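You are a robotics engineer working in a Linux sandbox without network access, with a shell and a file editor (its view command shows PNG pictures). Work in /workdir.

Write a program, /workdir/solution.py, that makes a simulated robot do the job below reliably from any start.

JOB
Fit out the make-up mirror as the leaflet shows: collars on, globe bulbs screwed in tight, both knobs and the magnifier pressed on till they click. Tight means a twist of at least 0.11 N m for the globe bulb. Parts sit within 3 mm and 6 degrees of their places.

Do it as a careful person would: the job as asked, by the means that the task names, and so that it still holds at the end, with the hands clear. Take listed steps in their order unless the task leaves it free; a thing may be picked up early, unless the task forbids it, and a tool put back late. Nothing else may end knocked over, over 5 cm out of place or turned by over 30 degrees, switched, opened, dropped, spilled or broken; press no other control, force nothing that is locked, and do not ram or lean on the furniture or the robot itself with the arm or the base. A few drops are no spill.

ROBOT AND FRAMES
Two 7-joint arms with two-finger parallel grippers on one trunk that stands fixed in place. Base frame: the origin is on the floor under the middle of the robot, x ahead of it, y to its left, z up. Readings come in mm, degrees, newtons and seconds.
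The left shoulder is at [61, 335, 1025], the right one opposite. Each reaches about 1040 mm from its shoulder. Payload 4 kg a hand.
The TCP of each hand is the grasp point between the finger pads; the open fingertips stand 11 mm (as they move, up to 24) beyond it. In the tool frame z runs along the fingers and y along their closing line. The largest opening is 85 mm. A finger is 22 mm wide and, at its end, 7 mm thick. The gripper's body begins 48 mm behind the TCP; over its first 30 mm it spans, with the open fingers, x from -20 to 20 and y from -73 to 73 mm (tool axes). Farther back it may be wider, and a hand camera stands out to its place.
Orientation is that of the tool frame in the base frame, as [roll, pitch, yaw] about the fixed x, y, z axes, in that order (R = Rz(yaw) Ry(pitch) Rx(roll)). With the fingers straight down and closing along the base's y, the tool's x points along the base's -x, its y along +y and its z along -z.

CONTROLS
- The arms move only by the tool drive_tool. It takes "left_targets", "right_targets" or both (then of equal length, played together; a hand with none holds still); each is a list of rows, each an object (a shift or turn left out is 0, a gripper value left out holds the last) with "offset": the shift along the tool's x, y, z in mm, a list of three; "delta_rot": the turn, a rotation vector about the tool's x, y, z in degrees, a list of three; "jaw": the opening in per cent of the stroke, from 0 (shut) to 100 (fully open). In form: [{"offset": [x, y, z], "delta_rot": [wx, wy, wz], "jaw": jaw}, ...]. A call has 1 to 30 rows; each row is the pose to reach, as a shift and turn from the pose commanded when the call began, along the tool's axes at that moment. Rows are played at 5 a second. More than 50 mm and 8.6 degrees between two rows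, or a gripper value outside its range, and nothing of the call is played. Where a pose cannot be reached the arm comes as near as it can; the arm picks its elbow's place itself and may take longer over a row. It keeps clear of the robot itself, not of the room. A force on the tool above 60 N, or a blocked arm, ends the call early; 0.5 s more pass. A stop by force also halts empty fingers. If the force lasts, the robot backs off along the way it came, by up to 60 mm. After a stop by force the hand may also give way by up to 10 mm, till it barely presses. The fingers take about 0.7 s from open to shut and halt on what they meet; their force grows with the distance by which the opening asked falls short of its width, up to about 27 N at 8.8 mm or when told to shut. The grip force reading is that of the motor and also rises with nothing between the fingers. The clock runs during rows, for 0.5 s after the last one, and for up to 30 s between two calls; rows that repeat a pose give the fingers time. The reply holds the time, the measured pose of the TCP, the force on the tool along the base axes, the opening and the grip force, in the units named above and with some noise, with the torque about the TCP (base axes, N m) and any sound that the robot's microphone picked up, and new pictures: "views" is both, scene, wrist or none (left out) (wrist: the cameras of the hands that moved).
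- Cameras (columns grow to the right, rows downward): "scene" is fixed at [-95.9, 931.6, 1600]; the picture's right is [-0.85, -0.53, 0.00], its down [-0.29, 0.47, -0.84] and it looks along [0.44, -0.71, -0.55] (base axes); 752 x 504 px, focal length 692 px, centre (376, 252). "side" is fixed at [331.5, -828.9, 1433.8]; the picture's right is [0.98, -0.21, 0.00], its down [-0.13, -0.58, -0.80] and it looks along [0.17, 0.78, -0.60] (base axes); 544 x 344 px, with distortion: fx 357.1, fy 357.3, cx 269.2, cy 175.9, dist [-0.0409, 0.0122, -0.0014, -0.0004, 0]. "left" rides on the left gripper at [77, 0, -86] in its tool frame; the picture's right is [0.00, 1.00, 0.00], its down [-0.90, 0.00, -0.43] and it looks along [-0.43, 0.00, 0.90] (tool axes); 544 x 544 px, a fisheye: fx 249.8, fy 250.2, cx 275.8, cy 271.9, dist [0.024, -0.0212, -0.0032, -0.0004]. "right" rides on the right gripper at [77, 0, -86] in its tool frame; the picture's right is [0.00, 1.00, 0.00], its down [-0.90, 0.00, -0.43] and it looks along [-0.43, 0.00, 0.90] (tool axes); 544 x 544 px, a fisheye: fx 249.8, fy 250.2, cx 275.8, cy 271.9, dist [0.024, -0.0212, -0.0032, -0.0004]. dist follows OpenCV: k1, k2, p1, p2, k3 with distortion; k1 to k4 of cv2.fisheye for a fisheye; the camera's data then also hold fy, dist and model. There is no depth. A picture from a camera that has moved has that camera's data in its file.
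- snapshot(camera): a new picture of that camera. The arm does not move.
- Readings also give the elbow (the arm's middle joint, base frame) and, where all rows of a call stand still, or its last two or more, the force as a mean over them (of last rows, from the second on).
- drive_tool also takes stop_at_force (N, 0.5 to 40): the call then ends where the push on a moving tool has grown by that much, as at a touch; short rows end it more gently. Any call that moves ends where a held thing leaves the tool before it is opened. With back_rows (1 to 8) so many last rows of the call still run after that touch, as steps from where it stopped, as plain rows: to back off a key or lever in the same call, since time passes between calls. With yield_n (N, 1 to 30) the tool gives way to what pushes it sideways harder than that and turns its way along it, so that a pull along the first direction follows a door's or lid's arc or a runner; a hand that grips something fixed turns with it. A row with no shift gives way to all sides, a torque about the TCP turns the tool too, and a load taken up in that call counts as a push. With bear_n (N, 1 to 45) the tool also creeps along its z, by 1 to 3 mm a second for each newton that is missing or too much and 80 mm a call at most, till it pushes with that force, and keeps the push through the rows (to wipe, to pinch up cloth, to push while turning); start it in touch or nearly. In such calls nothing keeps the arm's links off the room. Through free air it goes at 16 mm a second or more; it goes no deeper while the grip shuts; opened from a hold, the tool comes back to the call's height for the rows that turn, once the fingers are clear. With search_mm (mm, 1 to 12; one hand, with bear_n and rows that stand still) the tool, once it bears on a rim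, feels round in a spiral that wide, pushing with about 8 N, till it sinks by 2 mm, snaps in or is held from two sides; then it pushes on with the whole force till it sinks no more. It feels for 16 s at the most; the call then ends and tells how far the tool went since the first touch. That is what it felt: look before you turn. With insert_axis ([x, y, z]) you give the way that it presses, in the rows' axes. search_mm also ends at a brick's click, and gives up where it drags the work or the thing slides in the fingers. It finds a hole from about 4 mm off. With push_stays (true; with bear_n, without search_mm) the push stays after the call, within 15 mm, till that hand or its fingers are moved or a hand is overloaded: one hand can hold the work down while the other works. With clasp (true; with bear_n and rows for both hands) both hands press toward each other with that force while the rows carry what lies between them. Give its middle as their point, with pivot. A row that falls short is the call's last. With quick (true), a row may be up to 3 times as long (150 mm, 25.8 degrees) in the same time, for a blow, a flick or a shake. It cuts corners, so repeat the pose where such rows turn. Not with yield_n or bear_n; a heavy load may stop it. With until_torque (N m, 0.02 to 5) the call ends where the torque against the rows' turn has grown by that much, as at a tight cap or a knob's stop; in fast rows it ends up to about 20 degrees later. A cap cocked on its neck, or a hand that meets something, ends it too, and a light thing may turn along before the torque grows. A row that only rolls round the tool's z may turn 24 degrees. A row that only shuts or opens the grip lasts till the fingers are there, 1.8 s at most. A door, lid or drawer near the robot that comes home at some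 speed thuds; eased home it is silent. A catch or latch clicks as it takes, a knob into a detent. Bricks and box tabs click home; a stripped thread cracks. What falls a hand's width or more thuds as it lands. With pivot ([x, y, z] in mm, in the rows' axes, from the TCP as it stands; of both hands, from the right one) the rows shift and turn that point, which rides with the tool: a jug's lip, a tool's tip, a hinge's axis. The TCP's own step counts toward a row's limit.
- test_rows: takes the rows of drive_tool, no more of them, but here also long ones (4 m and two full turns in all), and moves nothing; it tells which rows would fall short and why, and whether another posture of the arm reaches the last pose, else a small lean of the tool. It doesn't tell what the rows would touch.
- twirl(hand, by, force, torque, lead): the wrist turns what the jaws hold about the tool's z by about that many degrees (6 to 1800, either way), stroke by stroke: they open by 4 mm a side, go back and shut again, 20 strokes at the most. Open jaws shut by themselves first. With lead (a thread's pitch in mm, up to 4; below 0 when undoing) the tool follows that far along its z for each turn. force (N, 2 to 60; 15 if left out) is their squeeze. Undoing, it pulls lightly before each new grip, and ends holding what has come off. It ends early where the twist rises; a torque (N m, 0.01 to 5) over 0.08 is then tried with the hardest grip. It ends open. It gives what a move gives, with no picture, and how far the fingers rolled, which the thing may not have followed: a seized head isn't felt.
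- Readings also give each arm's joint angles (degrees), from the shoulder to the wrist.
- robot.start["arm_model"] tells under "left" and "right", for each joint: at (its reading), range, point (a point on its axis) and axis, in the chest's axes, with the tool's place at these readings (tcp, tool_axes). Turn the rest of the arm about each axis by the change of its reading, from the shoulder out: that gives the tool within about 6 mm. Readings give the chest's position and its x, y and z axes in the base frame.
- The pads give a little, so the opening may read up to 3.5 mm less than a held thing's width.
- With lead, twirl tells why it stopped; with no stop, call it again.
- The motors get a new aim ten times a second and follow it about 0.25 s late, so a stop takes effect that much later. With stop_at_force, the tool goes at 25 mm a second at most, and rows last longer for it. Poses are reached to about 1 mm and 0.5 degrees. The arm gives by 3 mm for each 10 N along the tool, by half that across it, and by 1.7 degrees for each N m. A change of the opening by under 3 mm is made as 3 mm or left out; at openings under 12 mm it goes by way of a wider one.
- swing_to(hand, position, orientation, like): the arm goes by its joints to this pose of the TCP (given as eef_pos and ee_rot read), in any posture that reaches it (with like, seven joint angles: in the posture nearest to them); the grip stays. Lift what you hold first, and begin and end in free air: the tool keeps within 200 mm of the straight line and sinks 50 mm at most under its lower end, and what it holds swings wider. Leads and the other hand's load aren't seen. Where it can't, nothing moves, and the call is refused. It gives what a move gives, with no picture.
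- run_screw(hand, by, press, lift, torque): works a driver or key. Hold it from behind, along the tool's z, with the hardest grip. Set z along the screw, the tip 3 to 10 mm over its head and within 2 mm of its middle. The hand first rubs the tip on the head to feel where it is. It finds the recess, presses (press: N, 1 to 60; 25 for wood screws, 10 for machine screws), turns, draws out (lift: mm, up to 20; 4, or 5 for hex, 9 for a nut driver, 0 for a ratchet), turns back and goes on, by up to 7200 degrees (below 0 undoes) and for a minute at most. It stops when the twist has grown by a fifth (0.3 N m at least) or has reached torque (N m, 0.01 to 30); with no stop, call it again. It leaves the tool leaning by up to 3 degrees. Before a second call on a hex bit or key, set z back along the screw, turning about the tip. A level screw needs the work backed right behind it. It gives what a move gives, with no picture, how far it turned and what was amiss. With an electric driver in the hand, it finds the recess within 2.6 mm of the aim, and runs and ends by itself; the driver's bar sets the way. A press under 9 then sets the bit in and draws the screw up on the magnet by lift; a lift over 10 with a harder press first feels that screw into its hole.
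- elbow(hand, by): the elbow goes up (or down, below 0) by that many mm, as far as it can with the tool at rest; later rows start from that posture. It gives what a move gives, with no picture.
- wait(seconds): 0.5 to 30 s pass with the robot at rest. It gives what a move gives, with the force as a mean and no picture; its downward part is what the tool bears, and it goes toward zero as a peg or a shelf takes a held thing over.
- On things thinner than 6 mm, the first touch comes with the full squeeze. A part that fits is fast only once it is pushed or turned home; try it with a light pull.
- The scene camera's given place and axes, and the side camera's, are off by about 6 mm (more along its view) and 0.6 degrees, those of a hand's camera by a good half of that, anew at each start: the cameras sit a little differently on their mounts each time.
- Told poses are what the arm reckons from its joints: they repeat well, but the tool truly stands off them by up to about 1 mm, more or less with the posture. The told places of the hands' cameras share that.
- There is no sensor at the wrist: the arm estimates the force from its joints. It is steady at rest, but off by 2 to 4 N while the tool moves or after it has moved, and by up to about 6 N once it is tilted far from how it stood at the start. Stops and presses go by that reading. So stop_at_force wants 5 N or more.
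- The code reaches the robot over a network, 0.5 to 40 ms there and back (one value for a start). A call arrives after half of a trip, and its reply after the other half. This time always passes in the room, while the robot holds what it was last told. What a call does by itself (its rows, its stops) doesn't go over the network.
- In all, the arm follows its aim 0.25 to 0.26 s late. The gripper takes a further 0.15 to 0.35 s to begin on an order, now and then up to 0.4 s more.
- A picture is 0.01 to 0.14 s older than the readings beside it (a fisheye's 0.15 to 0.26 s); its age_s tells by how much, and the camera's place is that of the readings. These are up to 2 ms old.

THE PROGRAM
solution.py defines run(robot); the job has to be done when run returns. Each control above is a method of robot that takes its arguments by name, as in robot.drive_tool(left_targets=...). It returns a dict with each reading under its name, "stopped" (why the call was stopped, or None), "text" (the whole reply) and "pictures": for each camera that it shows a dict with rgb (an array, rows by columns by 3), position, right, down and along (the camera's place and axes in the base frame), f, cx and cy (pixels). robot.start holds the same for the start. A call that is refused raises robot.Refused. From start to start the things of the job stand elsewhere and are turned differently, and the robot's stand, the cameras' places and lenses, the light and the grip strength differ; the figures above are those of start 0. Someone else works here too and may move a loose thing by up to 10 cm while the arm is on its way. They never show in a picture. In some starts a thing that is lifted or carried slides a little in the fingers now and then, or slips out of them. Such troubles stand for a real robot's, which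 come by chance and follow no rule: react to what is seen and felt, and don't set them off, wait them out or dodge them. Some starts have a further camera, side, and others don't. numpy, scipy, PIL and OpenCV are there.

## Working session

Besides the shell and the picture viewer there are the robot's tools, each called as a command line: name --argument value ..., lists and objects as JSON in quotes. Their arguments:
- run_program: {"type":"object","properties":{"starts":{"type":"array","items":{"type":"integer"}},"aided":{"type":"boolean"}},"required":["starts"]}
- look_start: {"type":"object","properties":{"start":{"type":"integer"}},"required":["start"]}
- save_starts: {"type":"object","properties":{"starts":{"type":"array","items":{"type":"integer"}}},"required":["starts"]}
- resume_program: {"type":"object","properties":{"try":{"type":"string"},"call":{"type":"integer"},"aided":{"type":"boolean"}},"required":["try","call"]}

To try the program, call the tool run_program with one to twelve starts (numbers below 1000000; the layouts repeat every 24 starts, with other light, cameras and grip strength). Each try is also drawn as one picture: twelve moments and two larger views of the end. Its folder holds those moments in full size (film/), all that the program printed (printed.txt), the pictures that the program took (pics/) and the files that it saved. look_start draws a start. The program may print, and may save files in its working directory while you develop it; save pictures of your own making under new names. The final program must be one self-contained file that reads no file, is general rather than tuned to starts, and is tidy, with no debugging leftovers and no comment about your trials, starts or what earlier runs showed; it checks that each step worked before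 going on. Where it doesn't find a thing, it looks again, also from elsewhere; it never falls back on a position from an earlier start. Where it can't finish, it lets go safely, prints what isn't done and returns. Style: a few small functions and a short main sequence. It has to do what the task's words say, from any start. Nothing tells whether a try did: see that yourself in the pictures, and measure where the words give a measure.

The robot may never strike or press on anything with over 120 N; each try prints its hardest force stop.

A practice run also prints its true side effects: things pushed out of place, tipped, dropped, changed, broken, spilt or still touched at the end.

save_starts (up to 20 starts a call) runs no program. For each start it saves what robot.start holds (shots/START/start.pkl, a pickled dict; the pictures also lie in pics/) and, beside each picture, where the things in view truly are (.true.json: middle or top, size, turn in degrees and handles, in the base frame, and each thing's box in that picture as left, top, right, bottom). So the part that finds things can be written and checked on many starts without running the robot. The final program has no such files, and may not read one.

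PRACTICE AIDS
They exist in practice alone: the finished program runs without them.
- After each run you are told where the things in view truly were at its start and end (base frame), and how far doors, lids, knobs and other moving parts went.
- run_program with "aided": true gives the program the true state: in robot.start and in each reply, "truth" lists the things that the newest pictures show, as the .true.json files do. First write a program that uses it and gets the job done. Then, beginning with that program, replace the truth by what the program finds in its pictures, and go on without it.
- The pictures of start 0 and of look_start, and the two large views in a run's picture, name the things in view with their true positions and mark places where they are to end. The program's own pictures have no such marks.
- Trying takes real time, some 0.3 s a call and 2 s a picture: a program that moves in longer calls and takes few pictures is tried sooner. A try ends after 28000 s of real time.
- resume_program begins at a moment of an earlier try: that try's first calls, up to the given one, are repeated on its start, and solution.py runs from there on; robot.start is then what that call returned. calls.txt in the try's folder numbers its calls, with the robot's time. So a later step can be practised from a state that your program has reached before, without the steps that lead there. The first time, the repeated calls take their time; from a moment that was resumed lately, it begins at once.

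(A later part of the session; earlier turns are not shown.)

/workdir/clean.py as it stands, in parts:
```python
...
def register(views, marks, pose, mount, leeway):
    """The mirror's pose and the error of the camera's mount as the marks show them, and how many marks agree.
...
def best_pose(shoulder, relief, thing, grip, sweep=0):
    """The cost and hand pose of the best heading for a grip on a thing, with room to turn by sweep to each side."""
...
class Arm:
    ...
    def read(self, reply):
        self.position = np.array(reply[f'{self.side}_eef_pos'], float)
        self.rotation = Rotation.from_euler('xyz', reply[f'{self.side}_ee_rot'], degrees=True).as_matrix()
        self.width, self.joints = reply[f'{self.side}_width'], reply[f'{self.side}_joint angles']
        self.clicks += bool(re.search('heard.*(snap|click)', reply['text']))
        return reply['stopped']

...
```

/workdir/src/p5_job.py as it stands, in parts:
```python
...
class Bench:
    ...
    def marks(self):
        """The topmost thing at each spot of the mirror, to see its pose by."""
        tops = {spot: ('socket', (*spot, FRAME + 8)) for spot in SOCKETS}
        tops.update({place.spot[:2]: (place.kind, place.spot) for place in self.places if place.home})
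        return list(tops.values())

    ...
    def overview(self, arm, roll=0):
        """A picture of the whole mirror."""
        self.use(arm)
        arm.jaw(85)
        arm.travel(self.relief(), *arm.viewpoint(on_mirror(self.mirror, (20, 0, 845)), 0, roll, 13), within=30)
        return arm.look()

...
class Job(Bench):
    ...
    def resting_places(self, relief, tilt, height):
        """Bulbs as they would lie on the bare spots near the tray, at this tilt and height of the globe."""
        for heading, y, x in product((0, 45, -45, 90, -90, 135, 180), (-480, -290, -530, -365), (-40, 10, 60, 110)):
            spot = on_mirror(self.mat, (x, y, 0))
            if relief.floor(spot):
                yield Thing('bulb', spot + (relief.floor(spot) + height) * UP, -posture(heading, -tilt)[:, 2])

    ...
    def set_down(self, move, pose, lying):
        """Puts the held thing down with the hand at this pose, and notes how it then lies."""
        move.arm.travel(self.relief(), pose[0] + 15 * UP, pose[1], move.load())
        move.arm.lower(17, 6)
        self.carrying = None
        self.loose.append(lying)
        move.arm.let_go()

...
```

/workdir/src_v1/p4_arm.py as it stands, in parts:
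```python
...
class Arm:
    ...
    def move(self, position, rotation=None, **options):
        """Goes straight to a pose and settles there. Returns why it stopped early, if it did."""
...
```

```bash
cd /workdir; cat src/p5_job.py; cat src/dbg.py
```

```text
# ---------------------------------------------------------------- keeping track

class Bench:
    """What is known of the mirror and the parts, and the looking that keeps it up to date."""

    def __init__(self, robot):
        self.arms = self.left, self.right = Arm(robot, 'left'), Arm(robot, 'right')
        self.places = [Place(kind, spot) for kind, spots in PLACES.items() for spot in spots]
        self.mirror = self.mat = None
        self.loose, self.unseen, self.tried = [], list(SPOTS), []
        self.mishaps = 0

    def ground(self, points):
        """The height of the mirror, tray, mat or table at these points."""
        tops = [(self.mirror, (0, 0), (135, 150), FRAME), (self.mat, (-40, -270), (93, 62), TRAY),
                (self.mat, (-2, 0), (156, 400), MAT)]
        return np.max([np.where((abs(from_mirror(pose, points)[..., :2] - middle) < half).all(-1), top, TABLE)
                       for pose, middle, half, top in tops], 0)

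    def parts(self, kind):
        return [thing for thing in self.loose if thing.kind == kind]

    def doubt(self, thing):
        """Grows by one for every two tries that were made in vain on a thing at this spot."""
        return sum(length(thing.centre - centre) < 20 for centre in self.tried) // 2

    def relief(self, without=None):
        things = self.loose + [place.part(self.mirror) for place in self.places if place.filled]
        return Relief(self.mirror, self.ground, [t for t in things if not without or length(t.centre - without.centre) > 10])

    def marks(self):
        """The topmost thing at each spot of the mirror, to see its pose by."""
        tops = {spot: ('socket', (*spot, FRAME + 8)) for spot in SOCKETS}
        tops.update({place.spot[:2]: (place.kind, place.spot) for place in self.places if place.home})
        return list(tops.values())

    def use(self, arm):
        """Gets the other arm out of the way, and this one out of a twisted posture."""
        self.arms[arm is self.left].park()
        if abs(arm.joints[2]) > 70 or abs(arm.joints[4]) > 110:
            arm.park()

    def settle(self, mirror):
        """Notes the mirror's pose. Until the work on it begins, that also tells where the mat and the tray are."""
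        self.mirror = mirror
        if not self.places[0].filled:
            self.mat = mirror

    def find_mirror(self):
        """Finds the mirror and, on its marks, the true mounts of both hand cameras."""
        for x, y in ((500, 0), (500, 200), (500, -150), (380, 0), (620, 0)):
            self.use(self.left)
            self.left.park()
            self.left.go(np.array([x, y, 1050]), posture(-15, 30), within=30)
            self.settle(locate_mirror(self.left.look(), self.marks()))
            if self.calibrate(self.right) and self.calibrate(self.left):
                return
        raise Trouble('the mirror was not found')

    def overview(self, arm, roll=0):
        """A picture of the whole mirror."""
        self.use(arm)
        arm.jaw(85)
        arm.travel(self.relief(), *arm.viewpoint(on_mirror(self.mirror, (20, 0, 845)), 0, roll, 13), within=30)
        return arm.look()

    def calibrate(self, arm):
        views = [self.overview(arm, roll * arm.sign) for roll in (70, 0, -70)]
        mirror, mount, count = register(views, self.marks(), self.mirror, arm.mount, (8, 8, 12, 1))
        if count >= 10:
            self.settle(mirror)
            arm.mount = mount
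        return count >= 10

    def track(self, arm, view):
        """Follows any small shift of the mirror in a picture. Returns how many marks were seen."""
        self.mirror, _, count = register([view], self.marks(), self.mirror, arm.mount, (2, 0.5, 0.01, 0.001))
        return count

    def inspect(self, arm, place):
        """Checks that the mirror has stayed, and that a flat part which has not clicked sits at its place."""
        view = self.overview(arm)
        if self.track(arm, view) < 3:
            raise Trouble('the mirror is not where it was')
        if place.filled and not place.home and place.kind != 'bulb':
            seen = refine([view], place.part(self.mirror), (0.4, 0.4, 2), 0)
            place.filled = seen.score > 0.7 * SURE[place.kind] and self.sits(seen, place)
            if not place.filled:
                raise Trouble(f'the {place.kind} is not at its place')

    def sits(self, thing, place):
        off = thing.centre - place.part(self.mirror).centre
        return thing.kind == place.kind and length(off[:2]) < 3 and abs(off[2]) < 3.5 and angle(thing.axis, UP) < 10

    def is_loose(self, thing):
        """False for what is only a fitted part, or a bare socket that looks like a knob."""
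        near = [place for place in self.places if length((place.part(self.mirror).centre - thing.centre)[:2]) < 20]
        return not near or any(place.kind == thing.kind and not place.filled for place in near)

    def scan(self, spot, reach=125):
        """Looks at a spot from two sides, others after a mishap, and renews what is known of the parts round it."""
        arm = self.left if spot[1] > 0 else self.right
        self.use(arm)
        arm.jaw(85)
        views, shift = [], RANDOM.uniform(-25, 25) * min(self.mishaps, 3)
        for pose in sorted((arm.viewpoint(spot, shift + aside) for aside in (-60, 60)), key=lambda p: arm.miss(*p)):
            arm.travel(self.relief(), *pose, within=30)
            views.append(arm.look())
        found = [thing for kind in SIZES for thing in find(views, kind, self.ground, spot, reach)]
        found = [with_axis(views, thing, self.ground) for thing in distinct(found)]
        for place in self.places:
            place.filled = place.filled or any(self.sits(thing, place) for thing in found)
        found = [thing for thing in found if self.is_loose(thing)]
        self.loose = found + [old for old in self.loose if length((old.centre - spot)[:2]) > reach - 15
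                              and all(length(old.centre - new.centre) > 20 for new in found)]

    def search(self, kind):
        """Looks over the table, the likeliest spots first, until all parts of a kind that are needed are known."""
        likeliest = np.array([-30, -340 if kind == 'bulb' else 320, 820])
        self.unseen.sort(key=lambda spot: length(spot - likeliest))
        needed = sum(place.kind == kind and not place.filled for place in self.places)
        while self.unseen and sum(not self.doubt(thing) for thing in self.parts(kind)) < needed:
            self.scan(on_mirror(self.mirror, self.unseen.pop(0)))
        if not self.parts(kind):
            raise Trouble(f'no loose {kind} was found')


# ---------------------------------------------------------------- the job

@dataclass
class Move:
    """The plan for taking a thing to a goal: by which arm and grip, from which hand pose to which."""
    thing: Thing
    goal: Thing
    arm: Arm
    grip: Grip
    pick: tuple
    put: tuple

    def load(self):
        return body_points(self.thing.kind, self.grip.centre, self.grip.axis)

    def holds(self):
        return abs(self.arm.width - self.grip.width) < 4

    def check_grip(self):
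        if not self.holds():
            raise Trouble(f'the {self.thing.kind} is not in the fingers')

    def slip(self, view):
        """How far a flat part is seen to have slid down in the fingers."""
        held = Thing(self.thing.kind, self.arm.position + self.arm.rotation @ self.grip.centre, UP)
        seen = refine([view], held, 2, 6)
        shift = seen.centre - held.centre
        return shift if seen.score > 0.8 * SURE[held.kind] and shift[2] < 0 and length(shift) > 2.5 else np.zeros(3)


class Job(Bench):
    carrying = None

    def plan(self, thing, goal, grips, sweep=0):
        """The best move by one of the grips, or None. After mishaps the less favoured grips get their chance."""
        grips = [replace(grip, cost=grip.cost + RANDOM.uniform(0, 2 * self.mishaps)) for grip in grips]
        relief = self.relief(thing)
        for arm in sorted(self.arms, key=lambda a: length(thing.centre - a.shoulder)):
            plan = plan_move(arm.shoulder, relief, thing, goal, grips, sweep)
            if plan:
                return Move(thing, goal, arm, *plan)

    def route(self, thing, goal):
        move = self.plan(thing, goal, plain_grips(thing.kind))
        return self.detour(thing, goal) if thing.kind == 'bulb' and not move else move

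    def resting_places(self, relief, tilt, height):
        """Bulbs as they would lie on the bare spots near the tray, at this tilt and height of the globe."""
        for heading, y, x in product((0, 45, -45, 90, -90, 135, 180), (-480, -290, -530, -365), (-40, 10, 60, 110)):
            spot = on_mirror(self.mat, (x, y, 0))
            if relief.floor(spot):
                yield Thing('bulb', spot + (relief.floor(spot) + height) * UP, -posture(heading, -tilt)[:, 2])

    def detour(self, bulb, goal):
        """A move that lays a bulb on a bare spot, turned so that it can be taken to its goal from there."""
        relief = self.relief(bulb)
        for grips in globe_grips(-130, 130), globe_grips(-130, 130, [0]), gap_grips():
            grips = [grip for grip in grips if best_pose(self.right.shoulder, relief, bulb, grip)[0] < np.inf]
            for lying in self.resting_places(relief, 77, 20.7) if grips else ():
                move = self.plan(bulb, lying, grips)
                if move and self.plan(lying, goal, globe_grips(40, 60)):
                    return move

    def choose(self, goal):
        """The move of a freshly seen part toward a goal. Standing bulbs go first, which makes room for the rest."""
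        def rank(thing):
            return (self.doubt(thing), thing.axis[2] < 0.9,
                    not self.plan(thing, goal, plain_grips(thing.kind)), length(thing.centre - goal.centre))

        for _ in range(8):
            self.search(goal.kind)
            part = min(self.parts(goal.kind), key=rank)
            self.tried.append(part.centre)
            self.scan(part.centre)
            for thing in self.parts(goal.kind):
                move = length(thing.centre - part.centre) < 20 and self.route(thing, goal)
                if move:
                    return move
        raise Trouble(f'no {goal.kind} lies where it can be gripped')

    def pick(self, move):
        """Takes hold of a loose thing, after a last look to see that it is still there."""
        arm, thing, (position, rotation) = move.arm, move.thing, move.pick
        self.use(arm)
        arm.jaw(move.grip.opening)
        arm.travel(self.relief(), position + 45 * UP, rotation)
        seen = refine([arm.look()], thing, (1.5, 1.5, 0), 0)
        if seen.score < SURE[thing.kind] * 0.6 or length(seen.centre - thing.centre) > 3:
            raise Trouble(f'the {thing.kind} is no longer where it was')
        arm.take(position, rotation)
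        move.check_grip()
        self.loose.remove(thing)
        self.tried = [centre for centre in self.tried if length(centre - thing.centre) > 20]
        self.carrying = move

    def set_down(self, move, pose, lying):
        """Puts the held thing down with the hand at this pose, and notes how it then lies."""
        move.arm.travel(self.relief(), pose[0] + 15 * UP, pose[1], move.load())
        move.arm.lower(17, 6)
        self.carrying = None
        self.loose.append(lying)
        move.arm.let_go()

    def line_up(self, move, place, height):
        """Brings the held part to a height over its place, after a look at both. Returns the hand's position there."""
        arm, grip, (position, rotation) = move.arm, move.grip, move.put
        arm.cross(self.relief(), short_of(position + height * UP, rotation), rotation, move.load())
        view = arm.look()
        self.track(arm, view)
        move.check_grip()
        position = place.part(self.mirror).centre + height * UP - rotation @ grip.centre
        if place.kind != 'bulb':
            position -= move.slip(view)
        arm.travel(self.relief(), position, rotation, move.load(), within=1.2)
        return position

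    def insert(self, move, place):
        """Lowers the held part into its place, feeling for the way in if need be, and pushes it home."""
        arm, (rim, force) = move.arm, FITS[place.kind]
        for _ in range(3):
            seat, clicks = self.line_up(move, place, rim + 4) - (rim + 4) * UP, arm.clicks
            arm.lower(rim + 6, 6)
            if arm.position[2] > seat[2] + 0.35 * rim:
                arm.drive([{}] * 10, bear_n=9, search_mm=5, insert_axis=(-UP @ arm.rotation).tolist())
            move.check_grip()
            off = arm.position - seat
            if -5 < off[2] < max(4, 0.4 * rim) and length(off[:2]) < 9 and arm.lower(5 + force, force):
                self.carrying, place.filled, place.turned = None, True, 0
                place.home = arm.clicks > clicks and place.kind in CLICKING
                return arm.let_go()
            arm.go(arm.position + 30 * UP)
        raise Trouble(f'the {place.kind} did not go in')

    def put_on(self, place):
        goal = place.part(self.mirror)
        move = self.choose(goal)
        self.pick(move)
        if move.goal is not goal:
            return self.set_down(move, move.put, move.goal)
        self.insert(move, place)
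        self.inspect(move.arm, place)

    def press(self, place):
        """Presses with shut fingers on a part that has not clicked yet."""
        part = place.part(self.mirror)
        move = self.plan(part, part, presses(place.kind))
        if not move:
            raise Trouble(f'there is no room to press the {place.kind}')
        arm, clicks, (position, rotation) = move.arm, move.arm.clicks, move.put
        self.use(arm)
        arm.jaw(0)
        arm.travel(self.relief(), position + 10 * UP, rotation, within=1.2)
        firm = arm.lower(45, 35)
        height = arm.position[2] - position[2]
        place.home = arm.clicks > clicks or (firm and abs(height) < 4)
        place.filled = place.home or height > -4
        arm.let_go()
        self.inspect(arm, place)

    def tighten(self, place):
        """Screws a bulb in by strokes round its own axis, until it is down and stops the hand twice in a row."""
        bulb = place.part(self.mirror)
        move = self.plan(bulb, bulb, turning_grips(), sweep=STROKE // 2)
        if not move:
            raise Trouble('there is no room to turn a bulb')
        arm, grip, (position, middle) = move.arm, move.grip, move.put

        def pose(progress):
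            rotation = turn((STROKE / 2 - progress) * UP) @ middle
            return place.part(self.mirror).centre - rotation @ grip.centre, rotation

        self.use(arm)
        arm.jaw(grip.opening)
        arm.travel(self.relief(), short_of(position + 45 * UP, middle), middle)
        self.track(arm, arm.look())
        arm.travel(self.relief(), pose(0)[0] + 35 * UP, pose(0)[1])
        arm.take(*pose(0))
        stalls = 0
        for _ in range(25):
            place.filled = move.holds()
            move.check_grip()
            before = arm.rotation
            stopped = arm.follow([pose(p) for p in np.linspace(0, STROKE, 15)[1:]], until_torque=0.45)
            stroke = length(turn_vector(before.T @ arm.rotation))
            place.turned += stroke
            stalls = stalls + 1 if stopped and stroke < 25 else 0
            place.home = stalls >= 2 and place.turned > 0.85 * 360 * THREAD / PITCH
            if place.home or stalls > 4:
                break
            arm.jaw(grip.opening)
            arm.follow([pose(p) for p in np.linspace(stroke, 0, int(stroke / 7) + 2)[1:]])
            arm.go(*pose(0))
            arm.jaw(0)
        arm.let_go()
        self.inspect(arm, place)

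    def put_back(self, move):
        """Sets the held thing down where it came from or, if it is a bulb, on a bare spot."""
        relief = self.relief()
        for lying in self.resting_places(relief, 45, 35) if move.thing.kind == 'bulb' else ():
            cost, pose = best_pose(move.arm.shoulder, relief, lying, move.grip)
            if cost < 6:
                return self.set_down(move, pose, lying)
        self.set_down(move, move.pick, move.thing)

    def free_hands(self):
        """Puts back what is still held and takes the hands away."""
        move = self.carrying
        if move:
            move.arm.jaw(0)
            if move.arm.width > 8:
                self.put_back(move)
        self.carrying = None
        for arm in self.arms:
            if not arm.parked:
                arm.let_go()

    def recover(self, place):
        """After a mishap: frees the hands, then looks afresh at the mirror and at where the hands were."""
        spots = [np.r_[arm.position[:2], 825] for arm in self.arms if not arm.parked]
        self.free_hands()
        self.unseen = list(SPOTS)
        if not self.calibrate(self.right if place.kind == 'bulb' else self.left):
            self.find_mirror()
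        for spot in spots + [place.part(self.mirror).centre]:
            self.scan(spot)

    def complete(self, place):
        """Works on a place until its part is home."""
        mishap, self.mishaps = None, 0
        for _ in range(10):
            try:
                if mishap:
                    self.recover(place)
                mishap = None
                if not place.filled:
                    self.put_on(place)
                if place.kind == 'collar':
                    place.home = place.filled
                elif place.filled and not place.home:
                    (self.press if place.kind in CLICKING else self.tighten)(place)
                if place.home:
                    return
            except Trouble as trouble:
                mishap, self.mishaps = trouble, self.mishaps + 1
        raise mishap or Trouble(f'a {place.kind} does not go home')


def run(robot):
    job = Job(robot)
    try:
        job.find_mirror()
        for place in job.places:
            job.complete(place)
    except Trouble as trouble:
        print(f'Stopped: {trouble}. Not done:', ', '.join(place.kind for place in job.places if not place.home))
        with suppress(Trouble):
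            job.free_hands()
    for arm in job.arms:
        with suppress(Trouble):
            arm.park()


# ======================= development wrapper
import builtins, pickle, time, traceback, functools
_f = open('out.txt', 'w'); _LOG = []; _N = [0]; _T = [None]
np.set_printoptions(precision=1, suppress=True, linewidth=200)
def log(*a): builtins.print(f'[{_N[0]}]', *a, file=_f, flush=True)
def print(*a): log('PRINT', *a); builtins.print(*a)
def _s(x):
    if isinstance(x, Thing): return f'<{x.kind} {x.centre} tilt {angle(x.axis, UP):.0f} az {bearing(x.axis):.0f} s {x.score:.2f}>'
    if isinstance(x, Grip): return f'<grip tilt {x.tilt} w {x.width} c {x.cost:.1f}>'
    if isinstance(x, Arm): return x.side
    if isinstance(x, Move): return _s((x.thing, x.arm, x.grip, x.pick[1], x.put[1]))
    if isinstance(x, Place): return f'{x.kind}{x.spot[:2]}'
    if isinstance(x, (list, tuple)): return '(' + ', '.join(_s(y) for y in x) + ')'
    if isinstance(x, np.ndarray) and x.shape == (3, 3): return f'R(lean {angle(x[:,2], -UP):.0f} to {bearing(x[:,2]):.0f} yaw {bearing(turn(-swing(-UP, x[:,2])) @ x[:,0]):.0f})'
    if isinstance(x, (View, Job, Relief)): return ''
    if isinstance(x, (float, np.floating)): return f'{x:.2f}'
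    return str(x)
class _Robot:
    def __init__(s, r): s.r = r; s.start = r.start; s.Refused = r.Refused
    def __getattr__(s, name):
        def call(**k):
            _N[0] += 1
            try: r = getattr(s.r, name)(**k)
            except s.r.Refused as e: log('REFUSED', name, e); raise
            if 'truth' in r and r['truth']: _T[0] = r['truth']
            opts = {a: b for a, b in k.items() if not a.endswith('_targets') and a not in ('insert_axis', 'like', 'camera')}
            side = k.get('hand') or ('left' if 'left_targets' in k else 'right')
            extra = [l for l in r['text'].split('\n') if l and not l.startswith(('clock', 'left_', 'right_', 'chest', 'left joints', 'right joints', 'truth'))] if name not in ('snapshot',) else []
            if name not in ('snapshot', 'test_rows'):
                log('   .', name[:5], side[0], len(k.get(side + '_targets', [])), opts or '', 't', r['clock'], r[side + '_eef_pos'], 'w', r[side + '_width'], 'F', np.array(r[side + '_force']), 'Mz', r[side + '_moment'][2], 'q', np.array(r[side + '_joint angles']).round().astype(int), *(['!!'] + extra if extra else []))
            elif name == 'test_rows': log('   . test', r['text'])
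            return r
        return call
def _trace(owner, name):
    f = getattr(owner, name) if owner else globals()[name]
    @functools.wraps(f)
    def g(*a, **k):
        log('>', name, *[_s(x) for x in a if not isinstance(x, (View, Job, Relief))])
        r = f(*a, **k)
        if name == 'scan': log('<', name, 'pic', len(_LOG) - 2, *['\n      ' + _s(t) for t in a[0].loose if length((t.centre - a[1])[:2]) < 135])
        elif r is not None: log('<', name, _s(r))
        return r
    setattr(owner, name, g) if owner else globals().__setitem__(name, g)
for _o in (Bench, Job):
    for _n in list(vars(_o)):
        if callable(getattr(_o, _n)) and not _n.startswith('_') and _n not in ('relief', 'use', 'plan', 'search', 'let_go', 'fitted', 'marks', 'parts', 'is_loose', 'note', 'take', 'look_at_mirror', 'choose', 'calibrate', 'line_up', 'insert', 'route', 'sits', 'track', 'overview', 'detour', 'doubt', 'ground', 'settle', 'resting_places'): _trace(_o, _n)
_register = register
def register(views, marks, pose, mount, leeway):
    r = _register(views, marks, pose, mount, leeway)
    log('  register', [v.idx for v in views], r[0], 'moved', r[0] - pose, 'n', r[2], r[1] if len(views) > 1 else '')
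    return r
_tinit = Trouble.__init__
def _tinit2(s, *a): _tinit(s, *a); log('TROUBLE', *a)
Trouble.__init__ = _tinit2
_look = Arm.look
def _look2(s):
    v = _look(s)
    _LOG.append(dict(n=_N[0], side=s.side, pic={k: x for k, x in v.picture.items() if k != 'rgb'}, png=cv2.imencode('.png', v.picture['rgb'])[1], mount=s.mount.copy(), p=s.position.copy(), R=s.rotation.copy(), width=s.width, truth=_T[0], fits=[]))
    v.idx = len(_LOG) - 1
    return v
Arm.look = _look2
_refine = refine
def refine(views, thing, shift, lean, shape=None):
    r = _refine(views, thing, shift, lean)
    import sys
    who = sys._getframe(1).f_code.co_name
    if who not in ('find', 'register', '<listcomp>'):
        for v in views: _LOG[v.idx]['fits'].append((shape or thing.kind, r.centre, r.axis))
        tr = ''
        if _T[0]:
            c = r.centre - (12 * r.axis if thing.kind == 'bulb' else 0)
            t = min([t for t in _T[0] if thing.kind in t['name']] or _T[0], key=lambda t: length(np.array(t['centre']) - c)); tr = f"truth-seen {np.array(t['centre']) - c} tilt {t['tilt']}"
        log('  refine', who, shape or '', 'pic', [v.idx for v in views], _s(r), 'moved', r.centre - thing.centre, f'{angle(r.axis, thing.axis):.1f}', tr)
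    return r
_with_axis = with_axis
def with_axis(views, thing, pose):
    r = _with_axis(views, thing, pose)
    for v in views: _LOG[v.idx]['fits'].append(('stem' if r.kind == 'bulb' and r.axis[2] < 1 else r.kind, r.centre, r.axis))
    return r
_run = run
def run(robot):
    t0 = time.time()
    try: _run(_Robot(robot))
    except Exception: log(traceback.format_exc()); builtins.print(traceback.format_exc()[-400:])
    finally: pickle.dump(_LOG, open('log.pkl', 'wb')); log('real', round(time.time() - t0), 'cpu', round(time.process_time()))
```

```bash
cd /workdir; cp -r src src_v4; python - <<'EOF'
import re
p='src/p5_job.py'; s=open(p).read()
s=s.replace('''        views = [self.overview(arm, roll * arm.sign) for roll in (70, 0, -70)]
        mirror, mount, count = register(views, self.marks(), self.mirror, arm.mount, (8, 8, 12, 1))
''','''        """Fits the mirror's pose and, the first time, the camera's mount. Tells whether enough marks agree."""
        views = [self.overview(arm, roll * arm.sign) for roll in (70, 0, -70)]
        leeway = (8, 8, 0.01, 0.001) if arm.mount.any() else (8, 8, 12, 1)
        mirror, mount, count = register(views, self.marks(), self.mirror, arm.mount, leeway)
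''')
s=s.replace('''        spots = [np.r_[arm.position[:2], 825] for arm in self.arms if not arm.parked]
''','''        spots = [np.r_[max(arm.position[0], self.mirror[0] - 110), arm.position[1], 825]
                 for arm in self.arms if not arm.parked]
''')
s=s.replace('''    def resting_places(self, relief, tilt, height):
        """Bulbs as they would lie on the bare spots near the tray, at this tilt and height of the globe."""
''','''    def resting_places(self, relief, tilt):
        """Bulbs as they would rest, at this tilt, on the bare spots near the tray."""
        height = max(20.7, 43 * np.cos(np.radians(tilt)) + 6.5 * np.sin(np.radians(tilt)))
''')
s=s.replace("self.resting_places(relief, 77, 20.7)","self.resting_places(relief, 77)")
s=s.replace('''        for lying in self.resting_places(relief, 45, 35) if move.thing.kind == 'bulb' else ():
            cost, pose = best_pose(move.arm.shoulder, relief, lying, move.grip)
            if cost < 6:
                return self.set_down(move, pose, lying)
''','''        for tilt in (77, 60, 45) if move.thing.kind == 'bulb' else ():
            for lying in self.resting_places(relief, tilt):
                cost, pose = best_pose(move.arm.shoulder, relief, lying, move.grip)
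                if cost < 6:
                    return self.set_down(move, pose, lying)
''')
open(p,'w').write(s)
EOF
./mk.sh; cat ex10.py; cat lg.sh; cat d1.py; cat rp.py
```

```text
1016 clean.py

_F = {'rng': None, 'drop': False, 'done': set()}
_drive = Arm.drive
def _drive2(s, rows, **o):
    if _F['drop'] and s.width > 10 and len(rows) > 1 and 'offset' in rows[0]:
        _F['drop'] -= 1
        if not _F['drop']:
            k = _F['rng'].integers(len(rows)); rows[max(k - 2, 0)]['jaw'] = (s.width + 10) / 0.85; log('INJECT drop at row', k, 'of', len(rows))
    return _drive(s, rows, **o)
Arm.drive = _drive2
_insert = Job.insert
def _insert2(s, move, place):
    if place not in _F['done']:
        _F['done'].add(place); r = _F['rng'].random()
        if place.kind == 'bulb' and r < 0.2: raise Trouble('INJECT did not go in')
        if r < {'bulb': 0.6, 'collar': 0.4}.get(place.kind, 0.6): _F['drop'] = 1 + (_F['rng'].random() < 0.8)
    return _insert(s, move, place)
Job.insert = _insert2
_scan = Bench.scan
def _scan2(s, *a):
    _scan(s, *a)
    odd = [(t['name'], t['centre'], t['tilt']) for t in _T[0] or [] if t['tilt'] > 20 and 'bulb' not in t['name'] or t['centre'][2] < 790]
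    if odd: log('ODD', odd)
Bench.scan = _scan2
def _tighten(s, place): place.home = True
Job.tighten = _tighten
_complete = Job.complete
def _complete2(s, place):
    if _F['rng'] is None: _F['rng'] = np.random.default_rng(int(abs(s.mirror.sum()) * 1000))
    s.limit = _N[0] + 330
    try: _complete(s, place)
    except Trouble as e: log('GAVE UP', _s(place)); s.free_hands()
Job.complete = _complete2
_recover = Job.recover
def _recover2(s, place):
    if _N[0] > s.limit: raise Trouble('limit')
    _recover(s, place)
Job.recover = _recover2
#!/bin/bash
# lg.sh RUN [from to] [all]
f=$(ls -d runs/${1/:/_start} runs/$1_* 2>/dev/null | head -1)/out.txt
awk -F'[][]' -v a=${2:-0} -v b=${3:-99999} '/^\[/{n=$2} n>=a && n<=b' $f | if [ -n "$4" ]; then cat; else grep -v '    \. '; fi | sed 's/  */ /g; s/; the commanded pose is now the measured one//; s/ tilt 0 az 0//g' | cut -c1-${W:-230}
from rp import *
class R: start={**{f'{s}_{k}':v for s in('left','right') for k,v in dict(eef_pos=[0,0,0],ee_rot=[0,0,0],width=85,**{'joint angles':[0]*7}).items()},'text':'','stopped':None}
L=load(sys.argv[1]); i=int(sys.argv[2]); j=Job(R); j.settle(np.array(eval(sys.argv[3]),float)); spot=np.array(eval(sys.argv[4]),float)
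vs=[V(L[i]),V(L[i+1])]
print(refine(vs,Thing('bulb',spot,UP),(2,2,4),12))
for k in SIZES: print(k,find(vs,k,j.ground,spot,125))
import pickle,glob,sys,time
from clean import *
import clean
from PIL import Image
np.set_printoptions(precision=1,suppress=True,linewidth=200)
def load(run):
    L=pickle.load(open((glob.glob('runs/'+run.replace(':','_start'))+glob.glob(f'runs/{run}_*'))[0]+'/log.pkl','rb')); return L
def V(l): return View(dict(l['pic'],rgb=cv2.imdecode(l['png'],1)),l['mount'],l['p'],l['R'],l['width'])
def draw(v,fits,centre=None,h=55,S=220,mask=False):
    u=v.pixel(fits[0][1] if centre is None else np.array(centre,float)).round().astype(int) if h<272 else np.array([272,272]); k=S/(2*h)
    rgb=v.rgb*(0.6+0.4*v.free[...,None]) if mask else v.rgb
    im=cv2.resize(np.ascontiguousarray(np.pad(rgb,((h,h),(h,h),(0,0)))[u[1]:u[1]+2*h,u[0]:u[0]+2*h]).astype(np.uint8),(S,S),interpolation=cv2.INTER_CUBIC)
    for sh,c,a in fits:
        P,_,w=outline(sh,c[None],a[None],v.eye); w=np.broadcast_to(w,P.shape[:2])
        for q in ((v.pixel(P[0][w[0]>0])-u+h+.5)*k-.5): cv2.circle(im,tuple(int(x) for x in (q*16).round()),16,(255,0,0),-1,cv2.LINE_AA,4)
    return im
def sheet(tiles,cols,out='v/a.png'):
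    tiles=tiles+[tiles[0]*0]*(-len(tiles)%cols)
    Image.fromarray(np.vstack([np.hstack(tiles[i:i+cols]) for i in range(0,len(tiles),cols)])).save(out)
if __name__=='__main__':
    L=load(sys.argv[1]); h=int(sys.argv[2]); idx=list(map(int,sys.argv[3:])); t=[]
    for i in idx:
        l=L[i]; t.append(draw(V(l),l['fits'],h=h if l['fits'] else 272,S=400 if len(idx)>4 else 600,mask=True))
    sheet(t,min(4,len(t)) if len(idx)>4 else min(2,len(t)))
```

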